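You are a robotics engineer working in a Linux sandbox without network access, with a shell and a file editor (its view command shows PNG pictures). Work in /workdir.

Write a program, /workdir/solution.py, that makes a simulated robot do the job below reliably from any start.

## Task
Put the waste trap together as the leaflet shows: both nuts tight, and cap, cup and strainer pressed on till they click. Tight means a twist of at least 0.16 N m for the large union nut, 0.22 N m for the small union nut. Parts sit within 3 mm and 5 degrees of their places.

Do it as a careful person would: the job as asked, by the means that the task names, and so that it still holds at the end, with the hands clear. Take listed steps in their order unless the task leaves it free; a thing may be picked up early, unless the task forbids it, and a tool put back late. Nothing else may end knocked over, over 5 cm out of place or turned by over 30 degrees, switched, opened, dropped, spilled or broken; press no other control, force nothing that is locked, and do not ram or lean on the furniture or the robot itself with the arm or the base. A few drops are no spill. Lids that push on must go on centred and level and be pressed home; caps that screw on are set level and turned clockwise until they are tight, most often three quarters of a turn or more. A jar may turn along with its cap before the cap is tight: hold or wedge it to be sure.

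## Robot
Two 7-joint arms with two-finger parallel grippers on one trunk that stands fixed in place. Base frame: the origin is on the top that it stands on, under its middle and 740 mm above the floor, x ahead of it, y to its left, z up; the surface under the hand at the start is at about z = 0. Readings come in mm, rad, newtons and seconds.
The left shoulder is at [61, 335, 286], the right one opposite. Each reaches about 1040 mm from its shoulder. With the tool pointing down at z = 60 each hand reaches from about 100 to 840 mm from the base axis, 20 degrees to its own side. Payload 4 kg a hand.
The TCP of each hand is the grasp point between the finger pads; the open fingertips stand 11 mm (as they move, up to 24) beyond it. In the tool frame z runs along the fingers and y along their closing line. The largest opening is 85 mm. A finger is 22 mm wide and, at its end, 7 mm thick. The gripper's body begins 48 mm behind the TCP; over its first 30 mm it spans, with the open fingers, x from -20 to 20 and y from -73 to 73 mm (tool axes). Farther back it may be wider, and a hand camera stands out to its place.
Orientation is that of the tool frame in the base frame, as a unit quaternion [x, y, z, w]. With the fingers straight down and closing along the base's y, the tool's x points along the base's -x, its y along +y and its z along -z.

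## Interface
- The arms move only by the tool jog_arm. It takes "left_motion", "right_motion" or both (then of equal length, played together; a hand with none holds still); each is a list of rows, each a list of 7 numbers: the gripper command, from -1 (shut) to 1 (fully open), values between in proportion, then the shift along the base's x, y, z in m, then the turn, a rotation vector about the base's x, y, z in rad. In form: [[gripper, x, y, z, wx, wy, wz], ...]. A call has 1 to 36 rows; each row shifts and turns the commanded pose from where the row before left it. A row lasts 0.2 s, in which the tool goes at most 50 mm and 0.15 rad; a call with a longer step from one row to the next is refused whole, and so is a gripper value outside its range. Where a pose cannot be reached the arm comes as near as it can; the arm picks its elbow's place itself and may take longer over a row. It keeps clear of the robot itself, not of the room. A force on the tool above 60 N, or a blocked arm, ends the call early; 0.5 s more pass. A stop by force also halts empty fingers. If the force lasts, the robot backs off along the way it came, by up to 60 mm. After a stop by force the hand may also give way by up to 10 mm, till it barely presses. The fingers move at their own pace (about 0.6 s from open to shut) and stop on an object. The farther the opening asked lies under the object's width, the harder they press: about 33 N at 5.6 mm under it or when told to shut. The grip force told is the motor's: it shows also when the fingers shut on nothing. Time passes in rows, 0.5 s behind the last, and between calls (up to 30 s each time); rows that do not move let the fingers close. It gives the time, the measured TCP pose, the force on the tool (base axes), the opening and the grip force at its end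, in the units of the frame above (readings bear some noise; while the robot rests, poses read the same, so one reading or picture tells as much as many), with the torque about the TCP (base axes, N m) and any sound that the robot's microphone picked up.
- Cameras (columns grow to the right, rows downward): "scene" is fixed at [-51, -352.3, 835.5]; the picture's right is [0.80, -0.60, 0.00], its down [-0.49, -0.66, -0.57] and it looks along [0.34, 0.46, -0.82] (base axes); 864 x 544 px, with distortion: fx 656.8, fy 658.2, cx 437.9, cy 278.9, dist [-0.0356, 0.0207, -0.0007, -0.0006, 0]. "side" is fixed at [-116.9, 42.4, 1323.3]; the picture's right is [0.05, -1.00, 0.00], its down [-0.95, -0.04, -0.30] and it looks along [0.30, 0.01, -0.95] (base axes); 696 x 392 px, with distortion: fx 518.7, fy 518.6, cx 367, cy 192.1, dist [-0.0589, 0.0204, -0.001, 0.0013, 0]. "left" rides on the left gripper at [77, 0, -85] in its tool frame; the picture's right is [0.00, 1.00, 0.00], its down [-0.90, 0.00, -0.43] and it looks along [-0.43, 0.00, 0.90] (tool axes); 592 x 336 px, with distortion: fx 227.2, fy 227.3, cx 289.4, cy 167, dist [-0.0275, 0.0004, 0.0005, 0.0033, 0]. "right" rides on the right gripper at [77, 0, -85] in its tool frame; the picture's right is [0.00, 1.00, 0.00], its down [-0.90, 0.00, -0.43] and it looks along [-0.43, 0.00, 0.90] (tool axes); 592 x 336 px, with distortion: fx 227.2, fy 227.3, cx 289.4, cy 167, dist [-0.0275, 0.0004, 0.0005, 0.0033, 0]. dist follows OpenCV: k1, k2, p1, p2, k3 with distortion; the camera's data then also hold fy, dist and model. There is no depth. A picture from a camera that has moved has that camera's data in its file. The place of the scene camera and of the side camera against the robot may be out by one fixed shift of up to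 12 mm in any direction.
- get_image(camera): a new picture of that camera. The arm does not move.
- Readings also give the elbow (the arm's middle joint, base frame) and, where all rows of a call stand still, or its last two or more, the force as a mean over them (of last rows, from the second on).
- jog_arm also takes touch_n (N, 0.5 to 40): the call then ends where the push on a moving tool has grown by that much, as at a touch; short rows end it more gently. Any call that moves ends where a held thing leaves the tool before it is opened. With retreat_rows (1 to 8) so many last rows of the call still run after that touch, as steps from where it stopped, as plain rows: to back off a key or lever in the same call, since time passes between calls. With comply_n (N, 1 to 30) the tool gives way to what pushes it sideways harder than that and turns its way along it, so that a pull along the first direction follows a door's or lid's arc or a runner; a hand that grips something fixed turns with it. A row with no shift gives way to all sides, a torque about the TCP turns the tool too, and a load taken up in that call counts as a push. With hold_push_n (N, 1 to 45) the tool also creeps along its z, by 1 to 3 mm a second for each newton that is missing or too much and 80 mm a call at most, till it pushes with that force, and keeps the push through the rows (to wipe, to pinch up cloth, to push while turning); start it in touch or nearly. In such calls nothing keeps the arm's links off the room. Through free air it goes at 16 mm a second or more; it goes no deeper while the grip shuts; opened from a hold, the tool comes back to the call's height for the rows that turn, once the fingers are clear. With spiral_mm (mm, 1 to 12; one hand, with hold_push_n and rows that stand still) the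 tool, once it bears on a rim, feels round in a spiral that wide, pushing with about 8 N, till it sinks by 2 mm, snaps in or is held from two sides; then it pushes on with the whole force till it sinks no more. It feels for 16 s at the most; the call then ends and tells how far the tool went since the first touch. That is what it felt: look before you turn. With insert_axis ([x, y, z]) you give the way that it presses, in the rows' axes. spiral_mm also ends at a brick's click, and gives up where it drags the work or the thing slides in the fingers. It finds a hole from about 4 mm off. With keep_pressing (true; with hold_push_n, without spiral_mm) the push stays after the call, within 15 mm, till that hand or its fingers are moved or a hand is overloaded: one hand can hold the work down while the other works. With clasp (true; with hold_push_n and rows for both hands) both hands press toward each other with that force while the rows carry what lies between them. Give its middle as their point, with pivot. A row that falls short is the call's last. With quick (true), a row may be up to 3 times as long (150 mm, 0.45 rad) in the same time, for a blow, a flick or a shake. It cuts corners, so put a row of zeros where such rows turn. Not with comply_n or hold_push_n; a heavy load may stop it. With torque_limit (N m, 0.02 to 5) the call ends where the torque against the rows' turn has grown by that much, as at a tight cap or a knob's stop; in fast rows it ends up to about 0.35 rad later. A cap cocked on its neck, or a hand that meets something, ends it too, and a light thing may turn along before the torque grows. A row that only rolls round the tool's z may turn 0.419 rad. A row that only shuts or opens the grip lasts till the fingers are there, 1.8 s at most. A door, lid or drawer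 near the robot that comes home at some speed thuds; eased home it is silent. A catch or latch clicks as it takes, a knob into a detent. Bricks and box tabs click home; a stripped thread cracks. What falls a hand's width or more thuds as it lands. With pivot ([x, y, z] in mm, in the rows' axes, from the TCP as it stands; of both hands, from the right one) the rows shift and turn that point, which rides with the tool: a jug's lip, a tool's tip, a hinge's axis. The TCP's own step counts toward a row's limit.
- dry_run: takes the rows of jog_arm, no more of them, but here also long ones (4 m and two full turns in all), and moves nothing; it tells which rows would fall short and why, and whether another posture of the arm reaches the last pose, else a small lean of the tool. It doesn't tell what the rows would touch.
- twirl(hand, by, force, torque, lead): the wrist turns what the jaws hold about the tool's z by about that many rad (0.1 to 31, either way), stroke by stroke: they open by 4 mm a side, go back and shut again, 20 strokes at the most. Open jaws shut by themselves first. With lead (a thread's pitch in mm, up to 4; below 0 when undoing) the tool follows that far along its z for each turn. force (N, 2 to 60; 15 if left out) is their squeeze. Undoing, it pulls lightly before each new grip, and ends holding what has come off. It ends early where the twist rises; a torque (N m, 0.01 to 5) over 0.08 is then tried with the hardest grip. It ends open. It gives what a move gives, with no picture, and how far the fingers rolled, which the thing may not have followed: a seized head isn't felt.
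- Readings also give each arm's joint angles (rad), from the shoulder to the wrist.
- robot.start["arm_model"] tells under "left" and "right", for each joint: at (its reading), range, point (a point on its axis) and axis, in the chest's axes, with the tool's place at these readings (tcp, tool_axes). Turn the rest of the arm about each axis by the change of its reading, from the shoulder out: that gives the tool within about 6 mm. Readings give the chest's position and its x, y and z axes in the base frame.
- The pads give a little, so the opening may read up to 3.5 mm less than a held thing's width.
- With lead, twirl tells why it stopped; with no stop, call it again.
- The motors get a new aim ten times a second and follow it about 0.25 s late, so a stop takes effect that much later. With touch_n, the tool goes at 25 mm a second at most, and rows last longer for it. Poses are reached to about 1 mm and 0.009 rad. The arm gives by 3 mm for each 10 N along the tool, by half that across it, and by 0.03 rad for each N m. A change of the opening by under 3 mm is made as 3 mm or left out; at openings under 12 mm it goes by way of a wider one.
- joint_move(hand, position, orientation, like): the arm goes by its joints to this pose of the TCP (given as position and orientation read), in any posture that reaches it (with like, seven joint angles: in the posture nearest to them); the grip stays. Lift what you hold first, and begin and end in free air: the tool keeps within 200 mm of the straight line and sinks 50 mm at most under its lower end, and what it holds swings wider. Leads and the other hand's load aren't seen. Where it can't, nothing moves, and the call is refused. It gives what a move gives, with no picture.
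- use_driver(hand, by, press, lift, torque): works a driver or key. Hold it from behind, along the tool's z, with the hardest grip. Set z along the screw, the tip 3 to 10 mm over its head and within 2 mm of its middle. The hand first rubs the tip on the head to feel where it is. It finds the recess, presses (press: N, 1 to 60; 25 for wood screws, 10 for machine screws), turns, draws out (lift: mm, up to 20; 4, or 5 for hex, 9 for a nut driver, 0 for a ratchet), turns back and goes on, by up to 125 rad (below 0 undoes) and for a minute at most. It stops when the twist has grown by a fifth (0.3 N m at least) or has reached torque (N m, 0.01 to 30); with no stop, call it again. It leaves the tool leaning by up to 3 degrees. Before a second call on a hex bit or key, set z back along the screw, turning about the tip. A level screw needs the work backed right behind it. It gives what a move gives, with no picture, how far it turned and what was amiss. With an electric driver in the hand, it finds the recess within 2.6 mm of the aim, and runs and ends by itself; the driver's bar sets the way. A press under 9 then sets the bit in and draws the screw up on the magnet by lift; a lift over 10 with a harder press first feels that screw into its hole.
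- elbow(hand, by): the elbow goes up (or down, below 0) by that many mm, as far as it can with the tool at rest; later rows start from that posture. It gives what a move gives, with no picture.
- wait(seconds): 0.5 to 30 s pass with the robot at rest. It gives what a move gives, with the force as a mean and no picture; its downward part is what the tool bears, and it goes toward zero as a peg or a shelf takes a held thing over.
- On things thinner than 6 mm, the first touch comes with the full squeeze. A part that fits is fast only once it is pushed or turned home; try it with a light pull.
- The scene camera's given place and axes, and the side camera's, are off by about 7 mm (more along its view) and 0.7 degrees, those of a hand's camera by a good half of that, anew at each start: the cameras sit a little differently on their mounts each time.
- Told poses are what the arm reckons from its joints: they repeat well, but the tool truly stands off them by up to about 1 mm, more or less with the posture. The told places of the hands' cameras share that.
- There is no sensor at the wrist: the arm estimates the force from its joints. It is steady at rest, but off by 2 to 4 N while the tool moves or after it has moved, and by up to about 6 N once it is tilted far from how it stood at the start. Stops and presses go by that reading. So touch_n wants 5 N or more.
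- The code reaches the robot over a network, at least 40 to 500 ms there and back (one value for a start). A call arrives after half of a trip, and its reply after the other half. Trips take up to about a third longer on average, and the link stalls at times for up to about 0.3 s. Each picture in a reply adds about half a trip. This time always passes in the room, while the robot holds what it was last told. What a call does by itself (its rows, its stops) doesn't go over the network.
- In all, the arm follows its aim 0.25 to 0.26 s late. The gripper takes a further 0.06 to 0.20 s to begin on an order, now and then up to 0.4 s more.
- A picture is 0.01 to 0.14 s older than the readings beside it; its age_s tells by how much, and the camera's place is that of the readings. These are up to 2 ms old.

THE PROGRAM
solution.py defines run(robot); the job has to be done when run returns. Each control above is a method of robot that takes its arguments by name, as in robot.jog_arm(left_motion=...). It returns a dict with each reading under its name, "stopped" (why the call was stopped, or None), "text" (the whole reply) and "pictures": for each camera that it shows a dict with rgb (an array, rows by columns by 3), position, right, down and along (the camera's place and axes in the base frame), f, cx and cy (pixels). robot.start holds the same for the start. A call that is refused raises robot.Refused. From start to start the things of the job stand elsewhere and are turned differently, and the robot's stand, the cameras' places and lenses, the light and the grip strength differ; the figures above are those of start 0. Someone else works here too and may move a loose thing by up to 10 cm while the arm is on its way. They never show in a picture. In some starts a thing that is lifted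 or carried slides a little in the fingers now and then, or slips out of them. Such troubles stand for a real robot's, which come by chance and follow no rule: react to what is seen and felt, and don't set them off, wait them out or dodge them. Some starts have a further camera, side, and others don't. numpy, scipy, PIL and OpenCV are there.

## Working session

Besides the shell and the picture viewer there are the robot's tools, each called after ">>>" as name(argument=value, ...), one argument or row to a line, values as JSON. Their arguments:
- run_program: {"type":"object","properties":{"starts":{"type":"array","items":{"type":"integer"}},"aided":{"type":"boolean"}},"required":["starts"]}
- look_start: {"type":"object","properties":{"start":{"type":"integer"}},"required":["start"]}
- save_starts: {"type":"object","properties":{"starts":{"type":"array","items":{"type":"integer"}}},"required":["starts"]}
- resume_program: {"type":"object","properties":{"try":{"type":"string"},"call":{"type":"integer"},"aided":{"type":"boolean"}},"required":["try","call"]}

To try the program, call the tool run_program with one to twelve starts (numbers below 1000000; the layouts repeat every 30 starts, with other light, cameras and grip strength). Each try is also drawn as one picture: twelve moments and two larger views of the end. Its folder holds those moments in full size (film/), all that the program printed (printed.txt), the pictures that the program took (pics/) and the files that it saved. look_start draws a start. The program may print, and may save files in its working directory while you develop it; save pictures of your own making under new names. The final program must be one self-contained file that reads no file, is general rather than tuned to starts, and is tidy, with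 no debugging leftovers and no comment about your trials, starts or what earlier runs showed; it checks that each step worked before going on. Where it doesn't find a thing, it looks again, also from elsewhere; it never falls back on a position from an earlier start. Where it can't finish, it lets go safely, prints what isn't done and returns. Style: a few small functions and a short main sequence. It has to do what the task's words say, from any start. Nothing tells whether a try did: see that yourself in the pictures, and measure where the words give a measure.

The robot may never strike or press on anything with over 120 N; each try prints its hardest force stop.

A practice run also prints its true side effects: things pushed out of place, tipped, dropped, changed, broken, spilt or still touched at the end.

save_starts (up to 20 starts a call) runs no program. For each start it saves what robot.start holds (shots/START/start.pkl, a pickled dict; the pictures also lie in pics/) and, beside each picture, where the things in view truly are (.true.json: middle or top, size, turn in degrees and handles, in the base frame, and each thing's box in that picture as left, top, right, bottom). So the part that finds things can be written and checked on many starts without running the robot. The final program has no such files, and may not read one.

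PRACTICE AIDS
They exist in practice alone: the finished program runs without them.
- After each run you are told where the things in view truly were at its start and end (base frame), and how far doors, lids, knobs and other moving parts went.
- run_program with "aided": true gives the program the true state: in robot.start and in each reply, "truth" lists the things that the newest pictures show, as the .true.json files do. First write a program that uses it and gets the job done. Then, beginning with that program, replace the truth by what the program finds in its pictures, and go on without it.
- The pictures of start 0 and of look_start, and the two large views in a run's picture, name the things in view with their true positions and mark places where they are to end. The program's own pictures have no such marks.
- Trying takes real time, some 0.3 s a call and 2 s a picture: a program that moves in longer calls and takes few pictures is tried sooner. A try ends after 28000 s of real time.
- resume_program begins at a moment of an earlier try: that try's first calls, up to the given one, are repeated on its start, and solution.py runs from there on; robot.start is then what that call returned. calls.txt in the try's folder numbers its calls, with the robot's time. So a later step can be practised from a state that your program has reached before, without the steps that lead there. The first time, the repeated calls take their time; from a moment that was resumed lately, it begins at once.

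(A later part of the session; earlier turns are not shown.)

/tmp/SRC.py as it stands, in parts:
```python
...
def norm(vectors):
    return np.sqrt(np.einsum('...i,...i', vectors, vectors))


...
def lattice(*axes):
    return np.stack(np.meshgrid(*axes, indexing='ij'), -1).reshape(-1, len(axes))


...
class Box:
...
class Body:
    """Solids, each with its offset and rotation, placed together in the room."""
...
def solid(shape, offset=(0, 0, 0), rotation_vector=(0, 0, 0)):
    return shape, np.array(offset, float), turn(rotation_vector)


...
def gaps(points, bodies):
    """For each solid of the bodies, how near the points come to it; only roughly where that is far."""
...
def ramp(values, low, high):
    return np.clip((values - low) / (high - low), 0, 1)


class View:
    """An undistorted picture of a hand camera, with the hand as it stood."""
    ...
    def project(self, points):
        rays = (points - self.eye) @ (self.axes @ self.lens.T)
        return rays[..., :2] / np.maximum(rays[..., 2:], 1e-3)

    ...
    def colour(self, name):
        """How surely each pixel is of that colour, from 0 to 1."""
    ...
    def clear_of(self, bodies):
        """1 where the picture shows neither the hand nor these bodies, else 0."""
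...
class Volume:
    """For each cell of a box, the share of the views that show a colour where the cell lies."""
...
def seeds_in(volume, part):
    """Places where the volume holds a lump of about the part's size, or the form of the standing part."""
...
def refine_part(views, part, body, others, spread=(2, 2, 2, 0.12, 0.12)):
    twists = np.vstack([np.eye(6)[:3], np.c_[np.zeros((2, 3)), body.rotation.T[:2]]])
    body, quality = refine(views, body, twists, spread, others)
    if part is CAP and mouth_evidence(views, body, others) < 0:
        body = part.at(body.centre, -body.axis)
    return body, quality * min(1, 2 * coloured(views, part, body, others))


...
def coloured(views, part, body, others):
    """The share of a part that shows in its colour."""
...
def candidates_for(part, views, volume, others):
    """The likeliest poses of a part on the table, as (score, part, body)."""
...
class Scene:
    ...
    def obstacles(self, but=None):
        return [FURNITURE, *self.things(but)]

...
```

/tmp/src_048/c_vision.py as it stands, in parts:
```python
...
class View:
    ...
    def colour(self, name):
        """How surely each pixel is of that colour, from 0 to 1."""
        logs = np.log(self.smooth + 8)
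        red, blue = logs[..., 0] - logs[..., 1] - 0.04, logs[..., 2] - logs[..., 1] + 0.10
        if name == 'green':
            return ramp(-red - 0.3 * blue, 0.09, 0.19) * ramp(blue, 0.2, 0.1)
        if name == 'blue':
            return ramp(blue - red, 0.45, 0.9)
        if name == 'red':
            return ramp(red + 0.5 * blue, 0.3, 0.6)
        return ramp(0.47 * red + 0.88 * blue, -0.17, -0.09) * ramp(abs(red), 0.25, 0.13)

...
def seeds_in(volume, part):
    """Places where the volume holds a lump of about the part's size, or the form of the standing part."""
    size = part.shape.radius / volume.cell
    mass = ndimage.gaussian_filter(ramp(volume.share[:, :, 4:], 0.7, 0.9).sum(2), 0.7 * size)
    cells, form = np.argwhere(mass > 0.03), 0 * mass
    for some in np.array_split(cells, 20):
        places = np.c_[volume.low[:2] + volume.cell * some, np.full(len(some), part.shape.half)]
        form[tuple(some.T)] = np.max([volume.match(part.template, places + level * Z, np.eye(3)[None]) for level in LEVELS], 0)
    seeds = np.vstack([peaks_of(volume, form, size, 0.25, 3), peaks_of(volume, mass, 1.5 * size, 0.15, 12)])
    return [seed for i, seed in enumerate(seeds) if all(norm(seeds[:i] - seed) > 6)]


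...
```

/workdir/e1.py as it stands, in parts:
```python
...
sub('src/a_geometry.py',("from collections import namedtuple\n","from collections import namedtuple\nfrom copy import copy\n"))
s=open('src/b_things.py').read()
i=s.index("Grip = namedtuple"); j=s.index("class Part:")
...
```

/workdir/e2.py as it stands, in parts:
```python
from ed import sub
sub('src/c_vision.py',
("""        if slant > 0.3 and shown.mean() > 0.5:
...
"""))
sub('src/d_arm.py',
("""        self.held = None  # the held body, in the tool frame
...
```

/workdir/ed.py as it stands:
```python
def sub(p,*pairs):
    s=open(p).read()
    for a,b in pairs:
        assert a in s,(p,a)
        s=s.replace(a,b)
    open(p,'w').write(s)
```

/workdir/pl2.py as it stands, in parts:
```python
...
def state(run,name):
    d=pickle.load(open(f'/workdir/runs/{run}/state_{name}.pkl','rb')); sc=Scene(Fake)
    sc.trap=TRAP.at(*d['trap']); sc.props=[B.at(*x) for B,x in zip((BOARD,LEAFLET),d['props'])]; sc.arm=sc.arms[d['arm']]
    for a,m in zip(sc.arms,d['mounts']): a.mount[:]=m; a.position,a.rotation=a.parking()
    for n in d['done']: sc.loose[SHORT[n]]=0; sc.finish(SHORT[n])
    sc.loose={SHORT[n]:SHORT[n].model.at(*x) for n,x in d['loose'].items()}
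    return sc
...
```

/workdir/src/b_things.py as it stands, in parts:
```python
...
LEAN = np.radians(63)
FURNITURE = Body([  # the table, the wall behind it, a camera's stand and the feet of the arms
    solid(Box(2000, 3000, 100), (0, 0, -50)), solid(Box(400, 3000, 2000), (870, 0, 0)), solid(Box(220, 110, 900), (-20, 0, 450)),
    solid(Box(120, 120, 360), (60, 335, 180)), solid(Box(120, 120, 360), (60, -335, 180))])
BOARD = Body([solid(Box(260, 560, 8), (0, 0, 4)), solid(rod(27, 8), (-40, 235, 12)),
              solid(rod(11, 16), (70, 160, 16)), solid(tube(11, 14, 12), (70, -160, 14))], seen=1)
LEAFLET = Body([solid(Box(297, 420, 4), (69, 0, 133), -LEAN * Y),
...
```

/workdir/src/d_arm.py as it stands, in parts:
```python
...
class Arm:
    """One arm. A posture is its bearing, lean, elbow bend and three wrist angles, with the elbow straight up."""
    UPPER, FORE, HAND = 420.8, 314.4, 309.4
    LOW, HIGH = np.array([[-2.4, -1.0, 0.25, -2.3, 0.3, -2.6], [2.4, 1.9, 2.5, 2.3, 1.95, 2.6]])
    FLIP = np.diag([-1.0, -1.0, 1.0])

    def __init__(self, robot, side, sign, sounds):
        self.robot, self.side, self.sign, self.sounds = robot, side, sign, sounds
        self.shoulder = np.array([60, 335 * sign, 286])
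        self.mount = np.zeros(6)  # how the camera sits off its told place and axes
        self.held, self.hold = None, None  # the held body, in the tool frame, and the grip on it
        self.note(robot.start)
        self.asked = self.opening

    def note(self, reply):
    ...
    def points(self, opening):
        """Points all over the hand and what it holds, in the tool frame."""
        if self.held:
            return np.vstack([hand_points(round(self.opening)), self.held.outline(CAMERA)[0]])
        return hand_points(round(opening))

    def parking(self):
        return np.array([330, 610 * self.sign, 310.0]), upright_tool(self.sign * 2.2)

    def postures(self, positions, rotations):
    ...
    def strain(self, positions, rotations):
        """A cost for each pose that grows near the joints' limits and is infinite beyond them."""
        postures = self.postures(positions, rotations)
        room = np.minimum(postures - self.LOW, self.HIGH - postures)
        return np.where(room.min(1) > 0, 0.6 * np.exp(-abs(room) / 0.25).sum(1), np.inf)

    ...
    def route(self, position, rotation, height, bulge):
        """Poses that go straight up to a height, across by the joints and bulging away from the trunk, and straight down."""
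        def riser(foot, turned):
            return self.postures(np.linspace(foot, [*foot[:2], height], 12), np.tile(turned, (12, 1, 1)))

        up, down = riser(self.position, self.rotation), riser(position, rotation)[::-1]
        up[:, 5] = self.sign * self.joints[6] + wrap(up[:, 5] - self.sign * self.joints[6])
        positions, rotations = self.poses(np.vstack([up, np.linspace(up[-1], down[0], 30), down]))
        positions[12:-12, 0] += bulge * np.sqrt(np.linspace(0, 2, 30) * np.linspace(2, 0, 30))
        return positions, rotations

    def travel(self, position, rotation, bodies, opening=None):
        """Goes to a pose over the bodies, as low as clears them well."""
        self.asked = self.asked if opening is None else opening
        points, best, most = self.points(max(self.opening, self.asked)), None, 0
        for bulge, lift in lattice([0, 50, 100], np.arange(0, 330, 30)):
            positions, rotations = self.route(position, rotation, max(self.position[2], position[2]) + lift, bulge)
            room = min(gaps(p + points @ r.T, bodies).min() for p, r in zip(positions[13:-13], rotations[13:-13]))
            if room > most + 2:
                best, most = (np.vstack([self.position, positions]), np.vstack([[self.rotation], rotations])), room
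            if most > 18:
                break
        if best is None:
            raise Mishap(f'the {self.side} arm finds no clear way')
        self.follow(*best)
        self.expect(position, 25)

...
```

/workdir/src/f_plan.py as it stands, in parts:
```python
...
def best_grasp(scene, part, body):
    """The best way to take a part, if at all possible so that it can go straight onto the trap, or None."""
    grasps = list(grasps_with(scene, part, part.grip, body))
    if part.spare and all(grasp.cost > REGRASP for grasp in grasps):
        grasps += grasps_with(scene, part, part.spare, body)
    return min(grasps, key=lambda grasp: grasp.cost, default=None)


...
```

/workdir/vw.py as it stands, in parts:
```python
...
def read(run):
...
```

```bash
cd /workdir; cat ed.py pl2.py dev.py wrapper.py vw.py; python - <<'E'
import ed
ed.sub('src/b_things.py',
("""FURNITURE = Body([  # the table, the wall behind it, a camera's stand and the feet of the arms
    solid(Box(2000, 3000, 100), (0, 0, -50)), solid(Box(400, 3000, 2000), (870, 0, 0)), solid(Box(220, 110, 900), (-20, 0, 450)),
    solid(Box(120, 120, 360), (60, 335, 180)), solid(Box(120, 120, 360), (60, -335, 180))])""",
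"""FURNITURE = Body([
    solid(Box(2000, 3000, 100), (0, 0, -50)),  # the table
    solid(Box(400, 3000, 2000), (870, 0, 0)), solid(Box(400, 3000, 400), (650, 0, 930)),  # the wall and what hangs on it
    solid(Box(220, 110, 900), (-20, 0, 450)),  # a camera's stand
    solid(Box(120, 120, 360), (60, 335, 180)), solid(Box(120, 120, 360), (60, -335, 180))])  # the feet of the arms"""))
ed.sub('src/d_arm.py',
("""        points, best, most = self.points(max(self.opening, self.asked)), None, 0
        for bulge, lift in lattice([0, 50, 100], np.arange(0, 330, 30)):
            positions, rotations = self.route(position, rotation, max(self.position[2], position[2]) + lift, bulge)
            room = min(gaps(p + points @ r.T, bodies).min() for p, r in zip(positions[13:-13], rotations[13:-13]))
            if room > most + 2:
                best, most = (np.vstack([self.position, positions]), np.vstack([[self.rotation], rotations])), room
            if most > 18:
                break
""",
"""        points, best, least = self.points(max(self.opening, self.asked)), None, np.inf
        lowest = min(max(self.position[2], position[2]), self.CEILING)
        for bulge, height in lattice([0, -50, -100, 50, 100], np.r_[np.arange(lowest, self.CEILING, 30), self.CEILING]):
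            positions, rotations = self.route(position, rotation, height, bulge)
            room = np.min([gaps(p + points @ r.T, bodies) for p, r in zip(positions[13:-13], rotations[13:-13])], 0)
            lack = np.maximum(20 - room, 0).sum()
            if room.min() > 2 and lack < least - 2:
                best, least = (np.vstack([self.position, positions]), np.vstack([[self.rotation], rotations])), lack
            if least <= 2:
                break
"""),
("""    FLIP = np.diag([-1.0, -1.0, 1.0])
""","""    FLIP = np.diag([-1.0, -1.0, 1.0])
    CEILING = 345  # the greatest height at which the TCP travels
"""),
("across by the joints and bulging away from the trunk, and straight down.","across by the joints and bulging along x, and straight down."))
E
```

```text
def sub(p,*pairs):
    s=open(p).read()
    for a,b in pairs:
        assert a in s,(p,a)
        s=s.replace(a,b)
    open(p,'w').write(s)
from dev import *
class Fake:
    start=pickle.load(open('/workdir/shots/0/start.pkl','rb'))
def state(run,name):
    d=pickle.load(open(f'/workdir/runs/{run}/state_{name}.pkl','rb')); sc=Scene(Fake)
    sc.trap=TRAP.at(*d['trap']); sc.props=[B.at(*x) for B,x in zip((BOARD,LEAFLET),d['props'])]; sc.arm=sc.arms[d['arm']]
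    for a,m in zip(sc.arms,d['mounts']): a.mount[:]=m; a.position,a.rotation=a.parking()
    for n in d['done']: sc.loose[SHORT[n]]=0; sc.finish(SHORT[n])
    sc.loose={SHORT[n]:SHORT[n].model.at(*x) for n,x in d['loose'].items()}
    return sc
if __name__=='__main__':
    sc=state('043_start63','red'); body=sc.loose[RED]
    P,R,O,C=grasp_poses(RED,body)
    for i in range(4):
        hand=np.vstack([swept(P[i],R[i],O[i]),P[i]+hand_points(round(RED.grip.width+4))@R[i].T])
        print(np.degrees(angle_between(R[i][:,2],-Z)),O[i],gaps(hand,[body]),gaps(hand,sc.obstacles(RED)).min(), gaps(swept(P[i],R[i],O[i]),[body]))
    t=time.time(); print(plan_grasp(sc,RED)); print(time.time()-t)
    t=time.time(); plan_grasp(sc,CUP); print(time.time()-t)
import pickle, glob, json, sys, time, os
os.environ.setdefault('OPENBLAS_NUM_THREADS','1')
SRC=''.join(open(f).read() for f in sorted(glob.glob('/workdir/src/*.py')))
open('/tmp/SRC.py','w').write(SRC)
exec(compile(SRC,'/tmp/SRC.py','exec'))
exec(open('/workdir/devtools.py').read())
exec(open('/workdir/dev.py').read().replace("/tmp/SRC.py","SRC.py"))
exec(open('/workdir/hooks.py').read())
from dev import *
def read(run):
    f=open(f'/workdir/runs/{run}/views.pkl','rb'); V={}; F=[]; M={'left':np.zeros(6),'right':np.zeros(6)}
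    while True:
        try: x=pickle.load(f)
        except Exception: break
        if x[0]=='fit': F.append(x[1:]); continue
        d=x[1]; V[d['n']]=d; M[d['side']][:]=d['mount']
    class L(dict):
        def __missing__(s,n):
            d=V[n]; v=View(d['pic'],M[d['side']],Body(gripper(d['w']),d['P'],d['R'])); v.__dict__.update(n=n,tag=d['tag'],part=d['part'],truth=d['truth'],side=d['side'],w=d['w']); return v
    return L(),V,F
if __name__=='__main__':
    L,V,F=read(sys.argv[1]); ims=[]
    for n in map(int,sys.argv[2:]):
        v=L[n]; B=[]
        for ns,st,part,k,c,R,q in F:
            if n in ns and k==1 and part and 'survey' not in st: B=[SHORT[part].model.at(c,R)]
        ims.append(draw(v,B,box=(146,20,300,260),z=1.7)); cv2.putText(ims[-1],str(n),(5,20),0,.7,(0,255,255),2)
    sheet(ims,min(3,len(ims)))
```

```bash
cd /workdir; cat > t29.py <<'E'
from pl2 import *
_route=Arm.route
def follow(self,P,R):
    pts=self.points(85); g=np.min([gaps(p+pts@r.T,self.bodies) for p,r in zip(P[14:-13],R[14:-13])],0)
    print('   top z',P[:,2].max().round(),'max x',P[:,0].max().round(),'min room',g.min().round(),'furn',g[:6].round(),'infeasible',np.isinf(self.strain(P,R)).sum(),'routes',self.n)
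    self.position,self.rotation=P[-1],R[-1]; self.joints=self.joints.copy(); self.joints[6]=self.sign*self.postures(P[-1:],R[-1:])[0,5]
def route(self,*a): self.n+=1; return _route(self,*a)
Arm.follow=follow; Arm.route=route
for run,name in [('049_start159','gasket'),('049_start161','hose'),('049_start163','lnut'),('049_start153','gasket'),('049_start157','blue'),('049_start183','cup')]:
    sc=state(run,name); p=SHORT[name]
    for a in sc.arms: a.joints=a.joints.copy(); a.joints[6]=a.sign*a.postures(a.position[None],a.rotation[None])[0,5]
    if p not in sc.loose: print(run,'no'); continue
    g=best_grasp(sc,p,sc.loose[p])
    if g is None: print(run,'none'); continue
    print(run,name,g.arm.side,g.position.round(),round(g.cost,1)); a=g.arm; a.bodies=sc.obstacles(); 
    for goal in (g.position-APPROACH*g.rotation[:,2],g.rotation),a.parking():
        a.n=0; t=time.time(); a.travel(*goal,sc.obstacles(),85); print('     t',round(time.time()-t,1))
E
python t29.py
```

```text
049_start159 gasket right [250. 292.  43.] 5.2
   top z 338.0 max x 545.0 min room 32.0 furn [301.  50.  32. 210.  85. 226.] infeasible 2 routes 4
     t 0.2
   top z 338.0 max x 545.0 min room 32.0 furn [301.  50.  32. 210.  85. 226.] infeasible 2 routes 4
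     t 0.2
049_start161 hose left [ 514. -145.   46.] 8.3
   top z 333.0 max x 527.0 min room 35.0 furn [289.  54.  35. 313. 217. 329.] infeasible 6 routes 7
     t 0.3
   top z 333.0 max x 527.0 min room 35.0 furn [289.  54.  35. 313. 217. 329.] infeasible 6 routes 7
     t 0.3
049_start163 lnut right [260. 243.  39.] 3.2
   top z 326.0 max x 560.0 min room 34.0 furn [301.  34.  44. 198. 120. 235.] infeasible 0 routes 1
     t 0.1
   top z 326.0 max x 560.0 min room 34.0 furn [301.  34.  44. 198. 120. 235.] infeasible 0 routes 1
     t 0.1
049_start153 gasket right [248. 293.  43.] 5.2
   top z 337.0 max x 545.0 min room 33.0 furn [300.  50.  33. 209.  83. 226.] infeasible 2 routes 4
     t 0.2
   top z 337.0 max x 545.0 min room 33.0 furn [300.  50.  33. 209.  83. 226.] infeasible 2 routes 4
     t 0.2
049_start157 blue left [500. 309.  32.] 3.7
   top z 311.0 max x 508.0 min room 53.0 furn [296.  63.  53. 472. 232. 695.] infeasible 0 routes 1
     t 0.1
   top z 311.0 max x 508.0 min room 53.0 furn [296.  63.  53. 472. 232. 695.] infeasible 0 routes 1
     t 0.1
049_start183 cup left [404. 321.  59.] 1.7
   top z 310.0 max x 410.0 min room 70.0 furn [299. 186.  70. 359. 214. 589.] infeasible 0 routes 1
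     t 0.1
   top z 310.0 max x 410.0 min room 70.0 furn [299. 186.  70. 359. 214. 589.] infeasible 0 routes 1
     t 0.1
```

```bash
cd /workdir; ./sm 049_start157 blue 70 200; echo -----; ./sm 049_start187 blue 50 200; echo ----; ./sm 049_start155 blue 40 200; echo ----; ./sm 049_start185 blue 40 200
```

```text
 275.8 < offset (278.71, -108.70, 0.23)
 275.8 < plan_grasp G(left [499.8 309.4 32.4] slant 13 open 24 span 8.2 h 4 cost 3.4 [ 0.05 0.78 1.7 -0.21 0.83 -0.61])
 281.7 view 41 ([484.0, 377.0, 5.0], 1)
 286.9 view 42 ([486.0, 402.0, 5.0], 0)
 286.9 ! confirm it does not lie as it was seen
 291.1 > search [484.1 316.6 8.8] [call 121]
 318.6 < find_parts {cup:<[382.6 293.1 32. ] t0.0>}
 318.6 > survey [-36.7 59.7 45.3] [call 133]
 399.4 < find_parts {strainer:<[ 286.9 -167.4 27. ] t0.0>, lnut:<[211.4 204.8 20.4] t16.5>, snut:<[ 483.8 -218.4 19. ] t19.6>, gasket:<[306. 264.1 18.5] t0.0>, cap:<[208.1 -99.2 13. ] t26.6>, cup:<[38
 432.5 > inspect blue [call 161]
 445.7 > survey [-21.1 -5.8 20.8] [call 167]
 492.8 < find_parts {strainer:<[ 286.6 -167.8 27. ] t0.0>, lnut:<[211.4 205.3 20.3] t16.6>, snut:<[ 483.9 -218.5 19.2] t18.5>, cap:<[207.7 -99.1 11.9] t27.0>, gasket:<[305.7 264.8 14.8] t9.1>, cup:<[3
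 526.0 > inspect blue [call 194]
 543.2 > survey [-22.5 31.3 48.8] [call 200]
 598.1 < find_parts {strainer:<[ 286.9 -167.6 27. ] t0.0>, lnut:<[211.2 205.2 20.2] t16.5>, snut:<[ 484. -218.4 18.8] t19.6>, cap:<[208.1 -99.6 13.3] t25.8>, gasket:<[305.9 264.5 18.5] t0.0>, cup:<[38
 631.4 > inspect blue [call 229]
 643.4 > survey [-9.6 -9.9 27.6] [call 235]
 688.5 < find_parts {strainer:<[ 286.7 -167.8 27. ] t0.0>, lnut:<[211.3 205.3 20. ] t16.7>, cap:<[207.7 -99.3 12.7] t29.3>, snut:<[ 483.8 -218.8 20.4] t19.0>, cup:<[382.8 292.9 32. ] t0.0>, gasket:<[3
 721.9 > inspect blue [call 262]
 734.5 > survey [-16.2 -21.1 17.5] [call 268]
 784.7 < find_parts {strainer:<[ 287. -167.9 27. ] t0.0>, lnut:<[211.4 205.5 20.6] t16.8>, snut:<[ 483.9 -218.6 19.7] t19.9>, cap:<[208.1 -99.2 12.7] t27.0>, gasket:<[305.8 264.6 15. ] t9.2>, cup:<[38
-----
 253.9 < offset (278.42, -107.94, 0.20)
 253.9 < plan_grasp G(left [497. 307.9 33.3] slant 11 open 24 span 8.2 h 4 cost 3.3 [ 0.03 0.77 1.73 -0.19 0.8 -0.59])
 260.0 view 41 ([483.0, 317.0, 9.0], 13)
 263.5 < plan_grasp G(left [477.1 332.4 33.7] slant 11 open 24 span 8.2 h 4 cost 3.0 [ 0.06 0.75 1.78 -0.13 0.79 -0.4 ])
 274.1 > search [482.1 316. 9.8] [call 122]
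 276.1 view 44 ([482.0, 316.0, 9.0], 13)
 298.6 < find_parts {blue:<[480.9 314.7 8.9] t11.6>, cup:<[381. 292.9 32. ] t0.0>}
 298.6 < offset (280.58, -108.64, 0.20)
 298.6 < plan_grasp G(left [496.3 307.2 32.6] slant 12 open 24 span 8.2 h 4 cost 3.4 [ 0.04 0.77 1.74 -0.2 0.79 -0.64])
 334.5 < plan_grasp G(left [496.2 306.4 33.3] slant 13 open 24 span 8.2 h 4 cost 3.2 [ 0.04 0.78 1.71 -0.2 0.83 -0.57])
 344.9 > search [481. 314.6 9.6] [call 144]
 347.1 view 53 ([481.0, 315.0, 9.0], 13)
 369.6 < find_parts {blue:<[480.4 313.7 9. ] t11.1>, cup:<[381.1 293.2 32. ] t0.0>}
 369.6 < offset (275.08, -108.46, 0.19)
 369.6 < plan_grasp G(left [495.3 305.4 32.8] slant 11 open 24 span 8.2 h 4 cost 3.5 [ 0.03 0.76 1.74 -0.19 0.78 -0.62])
 402.8 < plan_grasp G(left [493.8 302.8 33.8] slant 11 open 24 span 8.2 h 4 cost 3.2 [ 0. 0.77 1.73 -0.15 0.8 -0.51])
 417.6 view 62 ([312.0, 52.0, 199.0], 4)
 419.1 > hook_on blue [call 168]
 429.7 > inspect blue [call 175]
 431.7 view 63 ([345.0, 75.0, 118.0], 0)
 442.1 < offset (0.44, 0.63, 0.04)
----
 294.6 < offset (263.71, -106.97, 0.26)
 294.6 < plan_grasp G(left [434.2 317. 36.1] slant 15 open 24 span 8.2 h 4 cost 3.8 [-0.05 0.74 1.83 -0. 0.84 -0.53])
 302.0 view 44 ([434.0, 302.0, 10.0], 17)
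 304.8 < plan_grasp G(left [434. 317.3 37.2] slant 16 open 24 span 8.2 h 4 cost 3.5 [-0.04 0.74 1.81 -0.01 0.86 -0.55])
 314.6 . l [433.4 316.9 48.4] f [ 1. -0.7 -1.9] mz -0.27 w 0.0 29.9 ['row 3: the held thing left the tool; SYNC']
 317.8 > search [435.2 303. 10.9] [call 137]
 319.9 view 47 ([433.0, 301.0, 10.0], 17)
 344.2 < find_parts {blue:<[434. 301.6 10.4] t16.0>, cup:<[361.9 328.2 32. ] t0.0>}
 344.2 < offset (261.10, -107.10, 0.28)
 344.2 < plan_grasp G(left [432.2 315.7 36. ] slant 16 open 24 span 8.2 h 4 cost 3.9 [-0.03 0.74 1.82 -0.03 0.86 -0.58])
 384.4 < plan_grasp G(left [433.3 316.4 36.2] slant 15 open 24 span 8.2 h 4 cost 4.0 [-0.05 0.73 1.83 0. 0.84 -0.52])
 400.7 view 56 ([214.0, 97.0, 198.0], 2)
 402.5 > hook_on blue [call 161]
 414.3 > inspect blue [call 168]
 416.4 view 57 ([246.0, 117.0, 118.0], 0)
 425.8 < offset (0.39, 0.70, 0.04)
----
 277.1 < offset (263.07, -106.55, 0.27)
 277.1 < plan_grasp G(left [432.8 316.6 36.5] slant 15 open 24 span 8.2 h 4 cost 3.8 [-0.04 0.73 1.83 -0.01 0.84 -0.55])
 282.4 view 41 ([434.0, 302.0, 10.0], 17)
 286.4 < plan_grasp G(left [431. 314.7 37.6] slant 15 open 24 span 8.2 h 4 cost 3.7 [-0.07 0.73 1.84 0.03 0.83 -0.72])
 299.3 > search [434.1 302.4 11. ] [call 127]
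 301.6 view 44 ([438.0, 306.0, 9.0], 14)
 325.1 < find_parts {blue:<[438.1 306.2 9.5] t12.5>, cup:<[361. 327.5 32. ] t0.0>, cap:<[280.9 168.3 16.8] t55.9>}
 325.1 < offset (268.78, -107.98, 0.22)
 325.1 < plan_grasp G(left [435.6 320.5 35. ] slant 12 open 24 span 8.2 h 4 cost 3.7 [-0.04 0.72 1.87 -0. 0.78 -0.54])
 364.2 < plan_grasp G(left [435.8 320.7 35.5] slant 13 open 24 span 8.2 h 4 cost 3.8 [-0.04 0.72 1.85 0. 0.8 -0.52])
 380.3 view 53 ([214.0, 95.0, 199.0], 4)
 382.0 > hook_on blue [call 151]
 393.4 > inspect blue [call 158]
 395.4 view 54 ([247.0, 119.0, 118.0], 0)
 403.5 < offset (0.90, 1.31, 0.05)
```

```bash
cd /workdir; cat devtools.py; python vw.py 049_start157 41 42 43 44 45 46 47 48; cat > t30.py <<'E'
from vw import *
L,V,F=read('049_start157')
ims=[]
for n in range(43,49):
    v=L[n]; c=(v.colour('blue')*255).astype(np.uint8); ims.append(np.hstack([v.rgb,np.dstack([c]*3)]))
    print(n,v.eye.round(),v.project(np.array([[486,402,5.]])).round())
from PIL import Image
Image.fromarray(np.vstack(ims[:4])).save('v/b.png')
E
python t30.py
```

```text
np.set_printoptions(precision=2,suppress=True,linewidth=160,legacy='1.25')
SHORT=dict(hose=HOSE,pipe=PIPE,red=RED,blue=BLUE,lnut=LARGE_NUT,snut=SMALL_NUT,cap=CAP,cup=CUP,gasket=GASKET,strainer=STRAINER)
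NAME={p:k for k,p in SHORT.items()}
FULL={**{k:p.name for k,p in SHORT.items()},'trap':'bottle trap','board':'green work board','leaflet':'waste trap leaflet'}
def load(run):
    o=pickle.load(open(f'/workdir/runs/{run}/out.pkl','rb')); mounts={'left':np.zeros(6),'right':np.zeros(6)}; T={}; views=[]
    for x in o:
        v=View(x['pic'],mounts[x['side']],Body(gripper(x['w']),x['P'],x['R'])); v.side=x['side']; v.tag=x['tag']; views.append(v); T.update(x['truth'])
    return views,{k:T[f] for k,f in FULL.items() if f in T},mounts
def draw(v,bodies,box=None,z=3,occ=(),col=(255,0,255),centre=None,size=60,show=True):
    if centre is not None:
        u=v.project(np.array(centre,float)); box=(int(np.clip(u[0],-500,1500)-size),int(np.clip(u[1],-500,1500)-size),2*size,2*size)
    if box is None: box=(0,0,*v.size)
    im=cv2.warpAffine(v.rgb[:,:,::-1].copy(),np.array([[z,0,-box[0]*z],[0,z,-box[1]*z]],float),(int(box[2]*z),int(box[3]*z)),flags=cv2.INTER_CUBIC)
    for b in bodies:
        P,_=Body(b.solids,b.centre,b.rotation).outline(v.eye)
        if show: P=P[v.shows(P,[*bodies,*occ])]
        for p in np.clip((v.project(P)-box[:2])*z,-1e4,1e4): cv2.circle(im,(int(p[0]*8),int(p[1]*8)),7,col,-1,cv2.LINE_AA,3)
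    return im
def sheet(ims,cols,name='a'):
    ims=list(ims)
    while len(ims)%cols: ims.append(ims[0]*0)
    cv2.imwrite(f'/workdir/v/{name}.png',np.vstack([np.hstack(ims[i:i+cols]) for i in range(0,len(ims),cols)]))
def true_trap(t):
    a=np.radians(t['yaw']); R=turn(a*Z)
    return TRAP.at(np.array([*t['centre'][:2],0])+R@[-45,-1,0],R)
def old_scene(run):
    views,T,m=load(run); S=pickle.load(open('/workdir/scene.pkl','rb'))[run]
    for k in m: m[k][:]=S[0][k]
    tr,bo,le=[B.at(*x) for B,x in zip((TRAP,BOARD,LEAFLET),S[1:])]
    return views,T,(tr,bo if bo.rotation[0,0]>0 else bo.moved(0,np.pi*Z),le)
tiltof=lambda b: round(float(np.degrees(angle_between(b.axis,Z))),1)
yawof=lambda b: round(float(np.degrees(np.arctan2(b.rotation[1,0],b.rotation[0,0]))),1)
43 [494. 303. 275.] [[255. 138.]]
44 [596. 318. 274.] [[222. 153.]]
45 [429. 412. 275.] [[328.  94.]]
46 [487.  97. 191.] [[290. 186.]]
47 [390. 260. 275.] [[344. 183.]]
48 [484. 536. 191.] [[291.  91.]]
```

View /workdir/v/b.png

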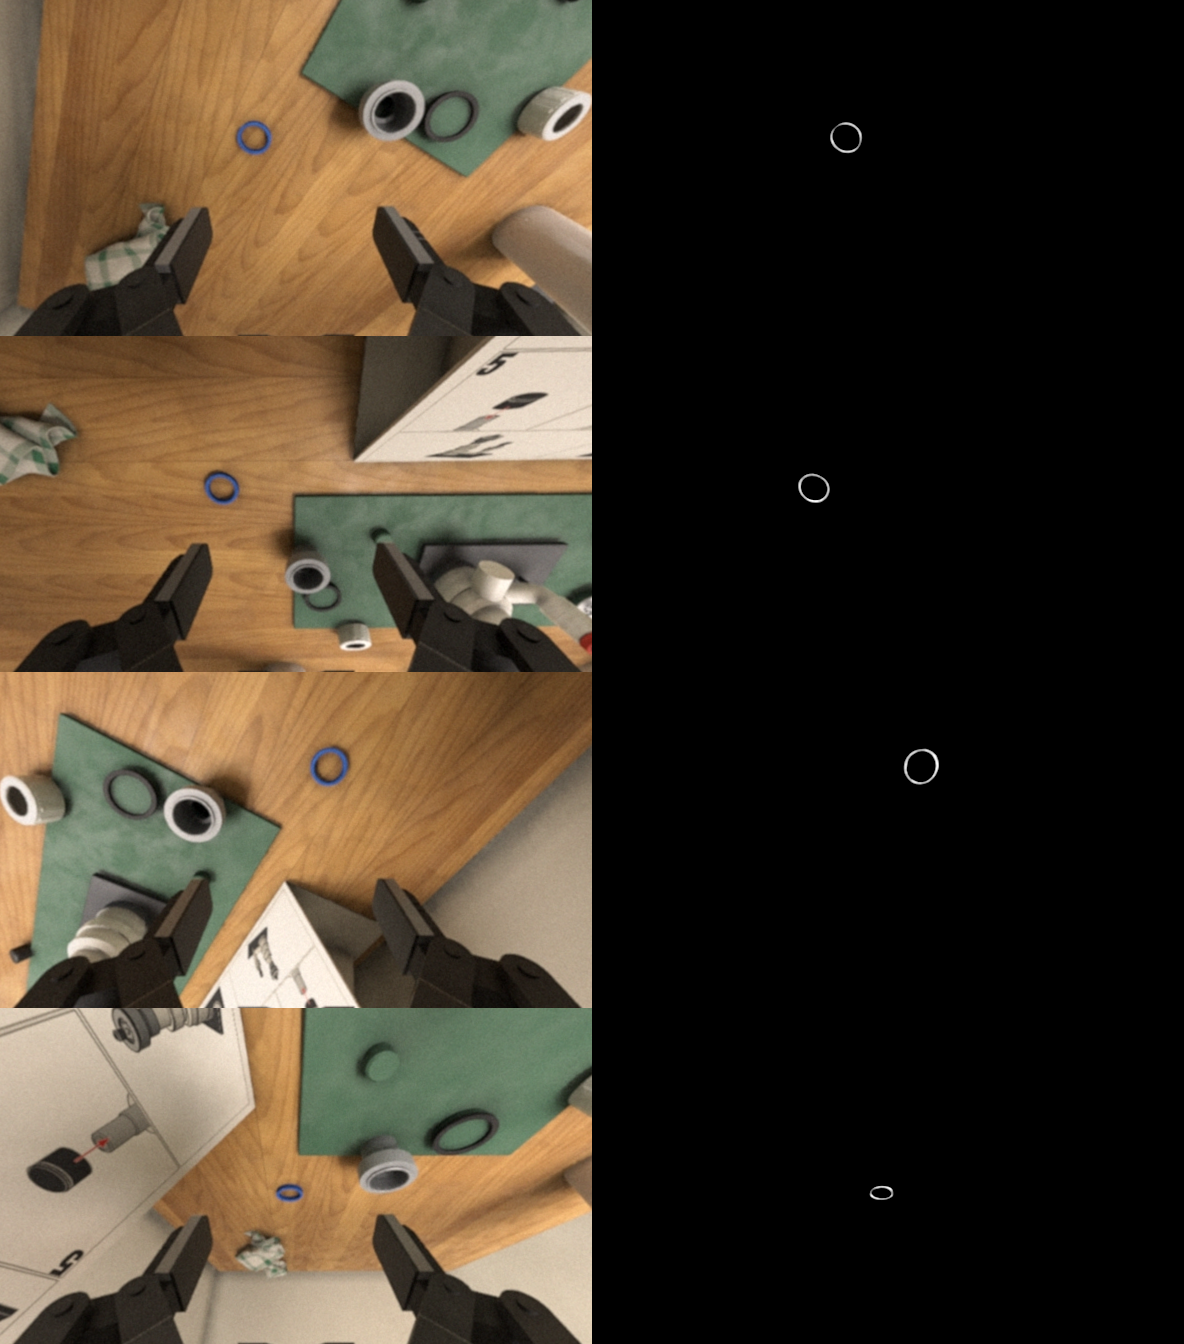

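```bash
cd /workdir; cat > t31.py <<'E'
from vw import *
from pl2 import state
L,V,F=read('049_start157'); sc=state('049_start157','blue')
print([(n,V[n]['tag'][-1]) for n in V if n>42][:40])
def test(ns,place,part=BLUE):
    views=[L[n] for n in ns]; low,high=np.clip(np.r_[place[:2],0]+np.outer([-170,170],[1,1,1]),*TABLE)
    vol=Volume(views,part.colour,low,high,2.5,[])
    print('max share',vol.share.max(),'seeds',np.array(seeds_in(vol,part)).round().tolist())
    for s,p,b in candidates_for(part,views,vol,[sc.trap,*sc.props]): print('  ',round(s,2),b.centre.round(1),tiltof(b),coloured(views,part,b,[]))
    b=part.at(np.array([486,402,4.5])); print('  truth',refine_part(views,part,b,[])[1],coloured(views,part,b,[]))
test(range(43,49),np.array([484,316.]))
test(range(49,61),np.array([484,316.]))
v=L[43]; logs=np.log(v.smooth+8); print((logs[...,2]-logs[...,1]+.1)[138,234:245],(logs[...,0]-logs[...,1]-.04)[138,234:245])
E
python t31.py
```

```text
[(43, 'search'), (44, 'search'), (45, 'search'), (46, 'search'), (47, 'search'), (48, 'search'), (49, 'survey'), (50, 'survey'), (51, 'survey'), (52, 'survey'), (53, 'survey'), (54, 'survey'), (55, 'survey'), (56, 'survey'), (57, 'survey'), (58, 'survey'), (59, 'survey'), (60, 'survey'), (61, 'inspect'), (62, 'inspect'), (63, 'inspect'), (64, 'survey'), (65, 'survey'), (66, 'survey'), (67, 'survey'), (68, 'survey'), (69, 'survey'), (70, 'survey'), (71, 'survey'), (72, 'survey'), (73, 'survey'), (74, 'survey'), (75, 'survey'), (76, 'inspect'), (77, 'inspect'), (78, 'inspect'), (79, 'survey'), (80, 'survey'), (81, 'survey'), (82, 'survey')]
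max share 0.8278962 seeds []
  truth 0.6282679215007979 0.4529169420324452
max share 0.711056 seeds []
  truth 0.32082400653480647 0.2623305910753293
[-0.31 -0.17  0.11  0.36  0.48  0.53  0.51  0.37  0.13 -0.09 -0.25] [ 0.24  0.22  0.12 -0.05 -0.22 -0.29 -0.21 -0.02  0.14  0.23  0.26]
```

```bash
cd /workdir; cat > t32.py <<'E'
from vw import *
from pl2 import state
import sys
def colour_new(self,name):
    logs = np.log(self.smooth + 8)
    red, blue = logs[..., 0] - logs[..., 1] - 0.04, logs[..., 2] - logs[..., 1] + 0.10
    if name=='blue': return ramp(blue-0.5*red,0.25,0.5)
    return _c(self,name)
def colour_dil(self,name):
    c=colour_new(self,name)
    return cv2.dilate(c,np.array([[0,1,0],[1,1,1],[0,1,0]],np.uint8)) if name in('red','blue') else c
_c=View.colour
runs=[os.path.basename(r) for r in sorted(glob.glob('runs/046*')+glob.glob('runs/049*'))]
for run in runs[int(sys.argv[1])::2]:
    L,V,F=read(run); sc=state(run,'hose')
    groups=[];last=None
    for n in V:
        tag=V[n]['tag'][-1] if V[n]['tag'] else ''
        if 'calibrate' in V[n]['tag']: continue
        if tag!=last: groups.append((tag,[]))
        groups[-1][1].append(n); last=tag
    for tag,ns in [g for g in groups if g[0] in('survey','search')][:3]:
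        views=[L[n] for n in ns]
        for part in BLUE,RED:
            T=[V[n]['truth'][part.name] for n in ns if part.name in V[n]['truth']]
            if not T or T[-1]['centre'][2]>60: continue
            c=np.array(T[-1]['centre']); out=[]
            low,high=np.clip(np.r_[c[:2],0]+np.outer([-150,150],[1,1,1]),*TABLE)
            for f in _c,colour_new,colour_dil:
                View.colour=f
                vol=Volume(views,part.colour,low,high,2.5,[])
                C=sorted(candidates_for(part,views,vol,[sc.trap,*sc.props]),key=lambda e:-e[0])
                good=[e[0] for e in C if norm(e[2].centre-c)<4]; bad=[e[0] for e in C if norm(e[2].centre-c)>12]
                out.append(f'{max(good,default=0):.2f}/{max(bad,default=0):.2f}')
            print(run,tag,NAME[part],c,*out,flush=True)
E
(python t32.py 0 > /tmp/a0 & python t32.py 1 > /tmp/a1; wait); sort /tmp/a0 /tmp/a1 | cut -c1-110
```

```text
046_start120 survey blue [290. 240.  13.] 1.07/0.00 1.10/0.00 1.08/0.00
046_start120 survey red [ 402. -148.   13.] 1.11/0.00 1.11/0.00 1.13/0.00
046_start134 survey blue [313. 135.  13.] 1.20/0.00 1.23/0.00 1.23/0.00
046_start134 survey red [ 365. -185.   13.] 1.28/0.00 1.27/0.00 1.30/0.00
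046_start135 search blue [265. 134.  13.] 0.00/0.04 0.00/0.03 0.73/0.00
046_start135 search red [ 291. -178.   23.] 1.10/0.00 1.10/0.00 1.12/0.00
046_start135 survey blue [265. 134.  13.] 0.00/0.00 0.00/0.00 0.00/0.00
046_start135 survey red [ 290. -180.   13.] 1.14/0.00 1.15/0.00 1.19/0.00
046_start136 survey blue [262. 174.  13.] 1.06/0.00 1.10/0.00 1.10/0.00
046_start136 survey red [ 463. -223.   13.] 1.15/0.00 1.18/0.00 1.18/0.00
046_start138 survey blue [378. 366.  13.] 1.19/0.00 1.20/0.00 1.17/0.00
046_start138 survey red [ 321. -159.    9.] 1.04/0.00 1.05/0.00 1.07/0.00
046_start139 survey blue [340. 116.  13.] 1.16/0.00 1.19/0.00 1.19/0.00
046_start139 survey red [ 338. -223.   13.] 1.23/0.00 1.23/0.00 1.26/0.00
046_start141 survey blue [295. 193.  13.] 0.00/0.00 1.22/0.00 1.21/0.00
046_start141 survey blue [295. 193.  13.] 1.18/0.00 1.21/0.00 1.19/0.00
046_start141 survey red [ 380. -269.    5.] 0.97/0.00 0.97/0.00 1.00/0.00
046_start142 survey blue [358. 184.  13.] 1.14/0.00 1.18/0.00 1.19/0.00
046_start142 survey red [246. -79.  13.] 1.26/0.00 1.26/0.00 1.29/0.00
046_start143 survey blue [335. 338.  13.] 1.20/0.00 1.22/0.00 1.21/0.00
046_start143 survey red [ 388. -141.   13.] 1.18/0.00 1.18/0.00 1.20/0.00
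046_start144 search blue [290. 240.  13.] 0.00/0.00 0.00/0.00 0.00/0.00
046_start144 search red [ 299. -122.   13.] 1.22/0.00 1.22/0.00 1.25/0.00
046_start144 survey blue [290. 240.  13.] 1.17/0.00 1.18/0.00 1.17/0.00
046_start144 survey red [ 377. -176.   13.] 1.20/0.00 1.20/0.00 1.24/0.00
046_start146 survey blue [290. 240.  13.] 1.21/0.00 1.24/0.00 1.24/0.00
046_start146 survey red [ 398. -219.    5.] 1.05/0.00 1.05/0.00 1.07/0.00
046_start148 survey blue [285. -30.  13.] 1.17/0.00 1.20/0.00 1.20/0.00
046_start148 survey red [ 404. -159.   13.] 1.19/0.00 1.19/0.00 1.22/0.00
049_start153 survey blue [251. -75.  13.] 1.06/0.00 1.13/0.00 1.13/0.00
049_start153 survey red [ 350. -141.   13.] 1.17/0.00 1.17/0.00 1.19/0.00
049_start155 search blue [433. 301.  10.] 1.24/0.00 1.25/0.00 1.25/0.00
049_start155 survey blue [434. 302.  10.] 1.25/0.00 1.28/0.00 1.27/0.00
049_start155 survey red [ 284. -112.   13.] 1.00/0.00 1.01/0.00 1.03/0.00
049_start157 search blue [486. 402.   5.] 0.00/0.00 1.26/0.00 1.30/0.00
049_start157 survey blue [483. 317.   9.] 1.05/0.00 1.13/0.00 1.14/0.00
049_start157 survey blue [486. 402.   5.] 0.00/0.00 1.13/0.00 1.15/0.00
049_start157 survey red [ 375. -124.   13.] 1.14/0.00 1.13/0.00 1.18/0.00
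049_start159 search blue [292. 210.  13.] 1.18/0.00 1.18/0.00 1.18/0.00
049_start159 survey blue [294. 216.  13.] 1.18/0.00 1.20/0.00 1.18/0.00
049_start159 survey red [265. -46.  13.] 1.11/0.00 1.11/0.00 1.13/0.00
049_start161 survey blue [340. 190.  13.] 0.00/0.00 0.00/0.00 0.00/0.00
049_start161 survey red [ 245. -100.   13.] 0.00/0.00 0.00/0.00 0.00/0.00
049_start163 survey blue [373. 334.  13.] 1.17/0.00 1.18/0.00 1.16/0.00
049_start163 survey red [ 290. -131.   13.] 1.08/0.00 1.09/0.00 1.13/0.00
049_start182 search blue [478. 291.  12.] 0.00/0.00 0.00/0.00 0.00/0.00
049_start182 search red [ 258. -222.   13.] 1.29/0.00 1.29/0.00 1.30/0.00
049_start182 survey blue [477. 291.  12.] 1.10/0.00 1.13/0.00 1.14/0.00
049_start182 survey red [ 242. -151.   13.] 1.15/0.00 1.15/0.00 1.17/0.00
049_start183 survey blue [251. -75.  13.] 1.21/0.00 1.25/0.00 1.26/0.00
049_start183 survey red [ 350. -141.   13.] 1.21/0.00 1.21/0.00 1.24/0.00
049_start185 search blue [438. 306.   9.] 1.11/0.00 1.18/0.00 1.21/0.00
049_start185 survey blue [434. 302.  10.] 1.10/0.00 1.18/0.00 1.21/0.00
049_start185 survey red [ 284. -112.   13.] 1.10/0.00 1.10/0.00 1.13/0.00
049_start187 search blue [481. 315.   9.] 1.21/0.00 1.24/0.00 1.24/0.00
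049_start187 search blue [482. 316.   9.] 1.24/0.00 1.29/0.00 1.30/0.00
049_start187 survey blue [483. 317.   9.] 1.19/0.00 1.17/0.00 1.18/0.00
049_start187 survey red [ 375. -124.   13.] 1.12/0.00 1.12/0.00 1.14/0.00
049_start191 survey blue [340. 190.  13.] 0.00/0.00 0.00/0.00 0.00/0.00
049_start191 survey red [ 245. -100.   13.] 1.05/0.00 1.05/0.00 1.06/0.00
049_start193 survey blue [373. 334.  13.] 1.11/0.00 1.12/0.00 1.11/0.00
049_start193 survey red [ 290. -131.   13.] 1.13/0.00 1.13/0.00 1.16/0.00
```

```bash
cd /workdir; for r in 049_start161 049_start191 046_start135 046_start141; do echo $r; grep -m1 "< find_parts" runs/$r/log.txt | cut -c1-520; done; cat > t33.py <<'E'
from vw import *
from PIL import Image
rows=[]
for run,c in [('049_start161',(340,190,13)),('049_start191',(340,190,13)),('046_start135',(265,134,13)),('046_start141',(295,193,13))]:
    L,V,F=read(run); ns=[n for n in V if n<20 and 'calibrate' not in V[n]['tag'] and V[n]['tag'][-1:]==['survey']]
    print(run,ns)
    ims=[]
    for n in ns[:12]:
        v=L[n]; u=v.project(np.array(c,float)); M=np.array([[2,0,50-2*u[0]],[0,2,50-2*u[1]]])
        ims.append(np.vstack([cv2.warpAffine(v.rgb,M,(100,100)),np.dstack([cv2.warpAffine((v.colour('blue')*255*v.clear_of([])).astype(np.uint8),M,(100,100))]*3)]))
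    rows.append(np.hstack(ims))
Image.fromarray(np.vstack(rows)).save('v/b.png')
E
python t33.py
```

```text
049_start161
  96.5   < find_parts {blue:<[340.2 191.5  12.5] t0.0>, lnut:<[264.8 191.6  21.5] t0.0>, red:<[ 245.1 -101.2   12.5] t14.3>, strainer:<[ 316.2 -263.7   23.7] t17.2>, cap:<[ 335. -173.   17.] t0.0>, pipe:<[507.4 241.1  40.6] t46.3>, gasket:<[304.7 266.   18.5] t0.0>, cup:<[389.  280.7  32. ] t0.0>, snut:<[ 201.7 -165.9   17.8] t12.6>, hose:<[ 507.9 -144.9   32. ] t50.7>}
049_start191
  95.2   < find_parts {blue:<[338.4 190.4  12.5] t0.0>, red:<[ 243.5 -100.2   12.5] t0.0>, pipe:<[505.6 239.4  40.5] t46.5>, lnut:<[263.3 190.8  21.5] t0.0>, gasket:<[303.4 265.2  18.5] t0.0>, strainer:<[ 315.6 -263.3   22.5] t18.6>, cap:<[ 334.6 -172.6   17. ] t0.0>, cup:<[387.5 279.3  32. ] t0.0>, snut:<[ 200.7 -166.5   16.8] t14.2>, hose:<[ 506.9 -144.6   32.5] t52.2>}
046_start135
 109.1   < find_parts {red:<[ 289.7 -179.    12.5] t0.0>, pipe:<[402.  111.   50.5] t0.0>, blue:<[264.2 135.8   9. ] t1.7>, snut:<[ 326.2 -236.8   21.5] t0.0>, strainer:<[ 386.7 -318.    21.5] t13.3>, gasket:<[254.7 217.7  18.5] t0.0>, cap:<[ 216.2 -228.9   17. ] t0.0>, cup:<[421.4 205.1  32. ] t0.0>, hose:<[ 405.9 -204.5   47. ] t0.0>, lnut:<[160.4 185.8  18.3] t17.0>}
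046_start141
  96.3   < find_parts {snut:<[ 256.5 -107.4   21.5] t0.0>, lnut:<[201.7 227.4  19.5] t13.8>, gasket:<[299.7 267.8  18.5] t0.0>, pipe:<[ 392.6 -105.4   50.5] t0.0>, strainer:<[ 390.3 -199.6   27. ] t0.0>, cap:<[ 243.8 -181.9   17. ] t0.0>, red:<[ 380.1 -269.     4.5] t0.0>, cup:<[419.1 302.1  32. ] t0.0>, hose:<[466.4   9.6  47. ] t0.0>}
049_start161 [0, 1, 2, 3, 4, 5, 10, 11, 12, 13, 14, 15]
049_start191 [0, 1, 2, 3, 4, 5, 10, 11, 12, 13, 14, 15]
046_start135 [0, 1, 2, 3, 4, 5, 10, 11, 12, 13, 14, 15]
046_start141 [0, 1, 2, 3, 4, 5, 10, 11, 12, 13, 14, 15]
```

View /workdir/v/b.png

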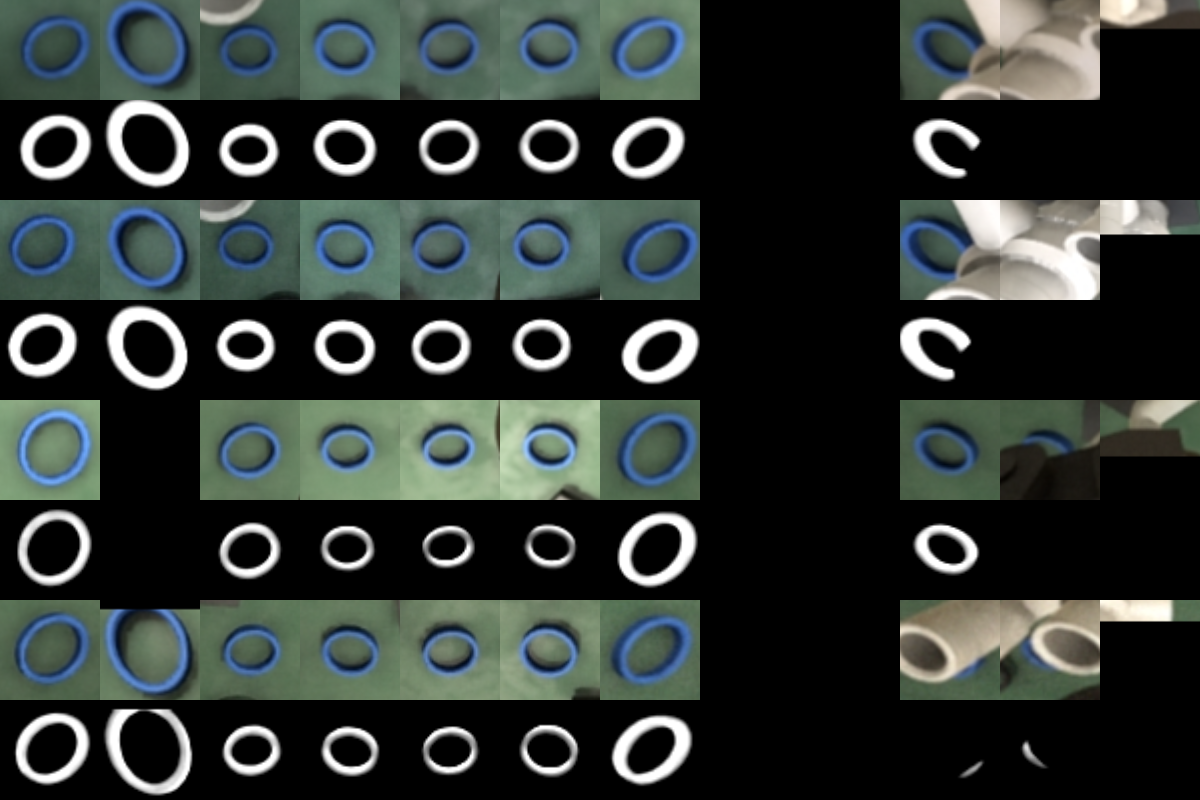

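```bash
cd /workdir; python - <<'E'
import ed
ed.sub('src/c_vision.py',
("""            return ramp(blue - red, 0.45, 0.9)""","""            return ramp(blue - 0.5 * red, 0.25, 0.5)"""),
("""    size = part.shape.radius / volume.cell
    mass = ndimage.gaussian_filter(ramp(volume.share[:, :, 4:], 0.7, 0.9).sum(2), 0.7 * size)""",
"""    size, least = part.shape.radius / volume.cell, 0.7 if part.colour == 'neutral' else 0.52
    mass = ndimage.gaussian_filter(ramp(volume.share[:, :, 4:], least, least + 0.2).sum(2), 0.7 * size)"""))
s=open('t32.py').read()
s=s.replace("for f in _c,colour_new,colour_dil:","for f in _c,colour_dil:").replace("[:3]:","[:4]:")
s=s.replace("print(run,tag,NAME[part],c,*out,flush=True)","print(run,tag,NAME[part],c,*out,'dist',norm(np.mean([v.eye for v in views],0)[:2]-c[:2]).round(),flush=True)")
open('t32.py','w').write(s)
E
(python t32.py 0 > /tmp/a0 & python t32.py 1 > /tmp/a1; wait); sort /tmp/a0 /tmp/a1 | wc -l; sort /tmp/a0 /tmp/a1 | grep -vE " 1\.[0-9]+/0.00 1\.[0-9]+/0.00" | cut -c1-110
```

```text
63
046_start135 search blue [265. 134.  13.] 0.72/0.00 0.73/0.00 dist 258.0
046_start135 survey blue [265. 134.  13.] 0.00/0.00 0.00/0.00 dist 165.0
046_start141 survey red [ 380. -269.    5.] 0.97/0.00 1.00/0.00 dist 270.0
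046_start144 search blue [290. 240.  13.] 0.00/0.00 0.00/0.00 dist 381.0
049_start161 survey blue [340. 190.  13.] 0.00/0.00 0.00/0.00 dist 190.0
049_start161 survey red [ 245. -100.   13.] 0.00/0.00 0.00/0.00 dist 155.0
049_start182 search blue [478. 291.  12.] 0.00/0.40 0.00/0.46 dist 479.0
049_start191 survey blue [340. 190.  13.] 0.00/0.00 0.00/0.00 dist 191.0
```

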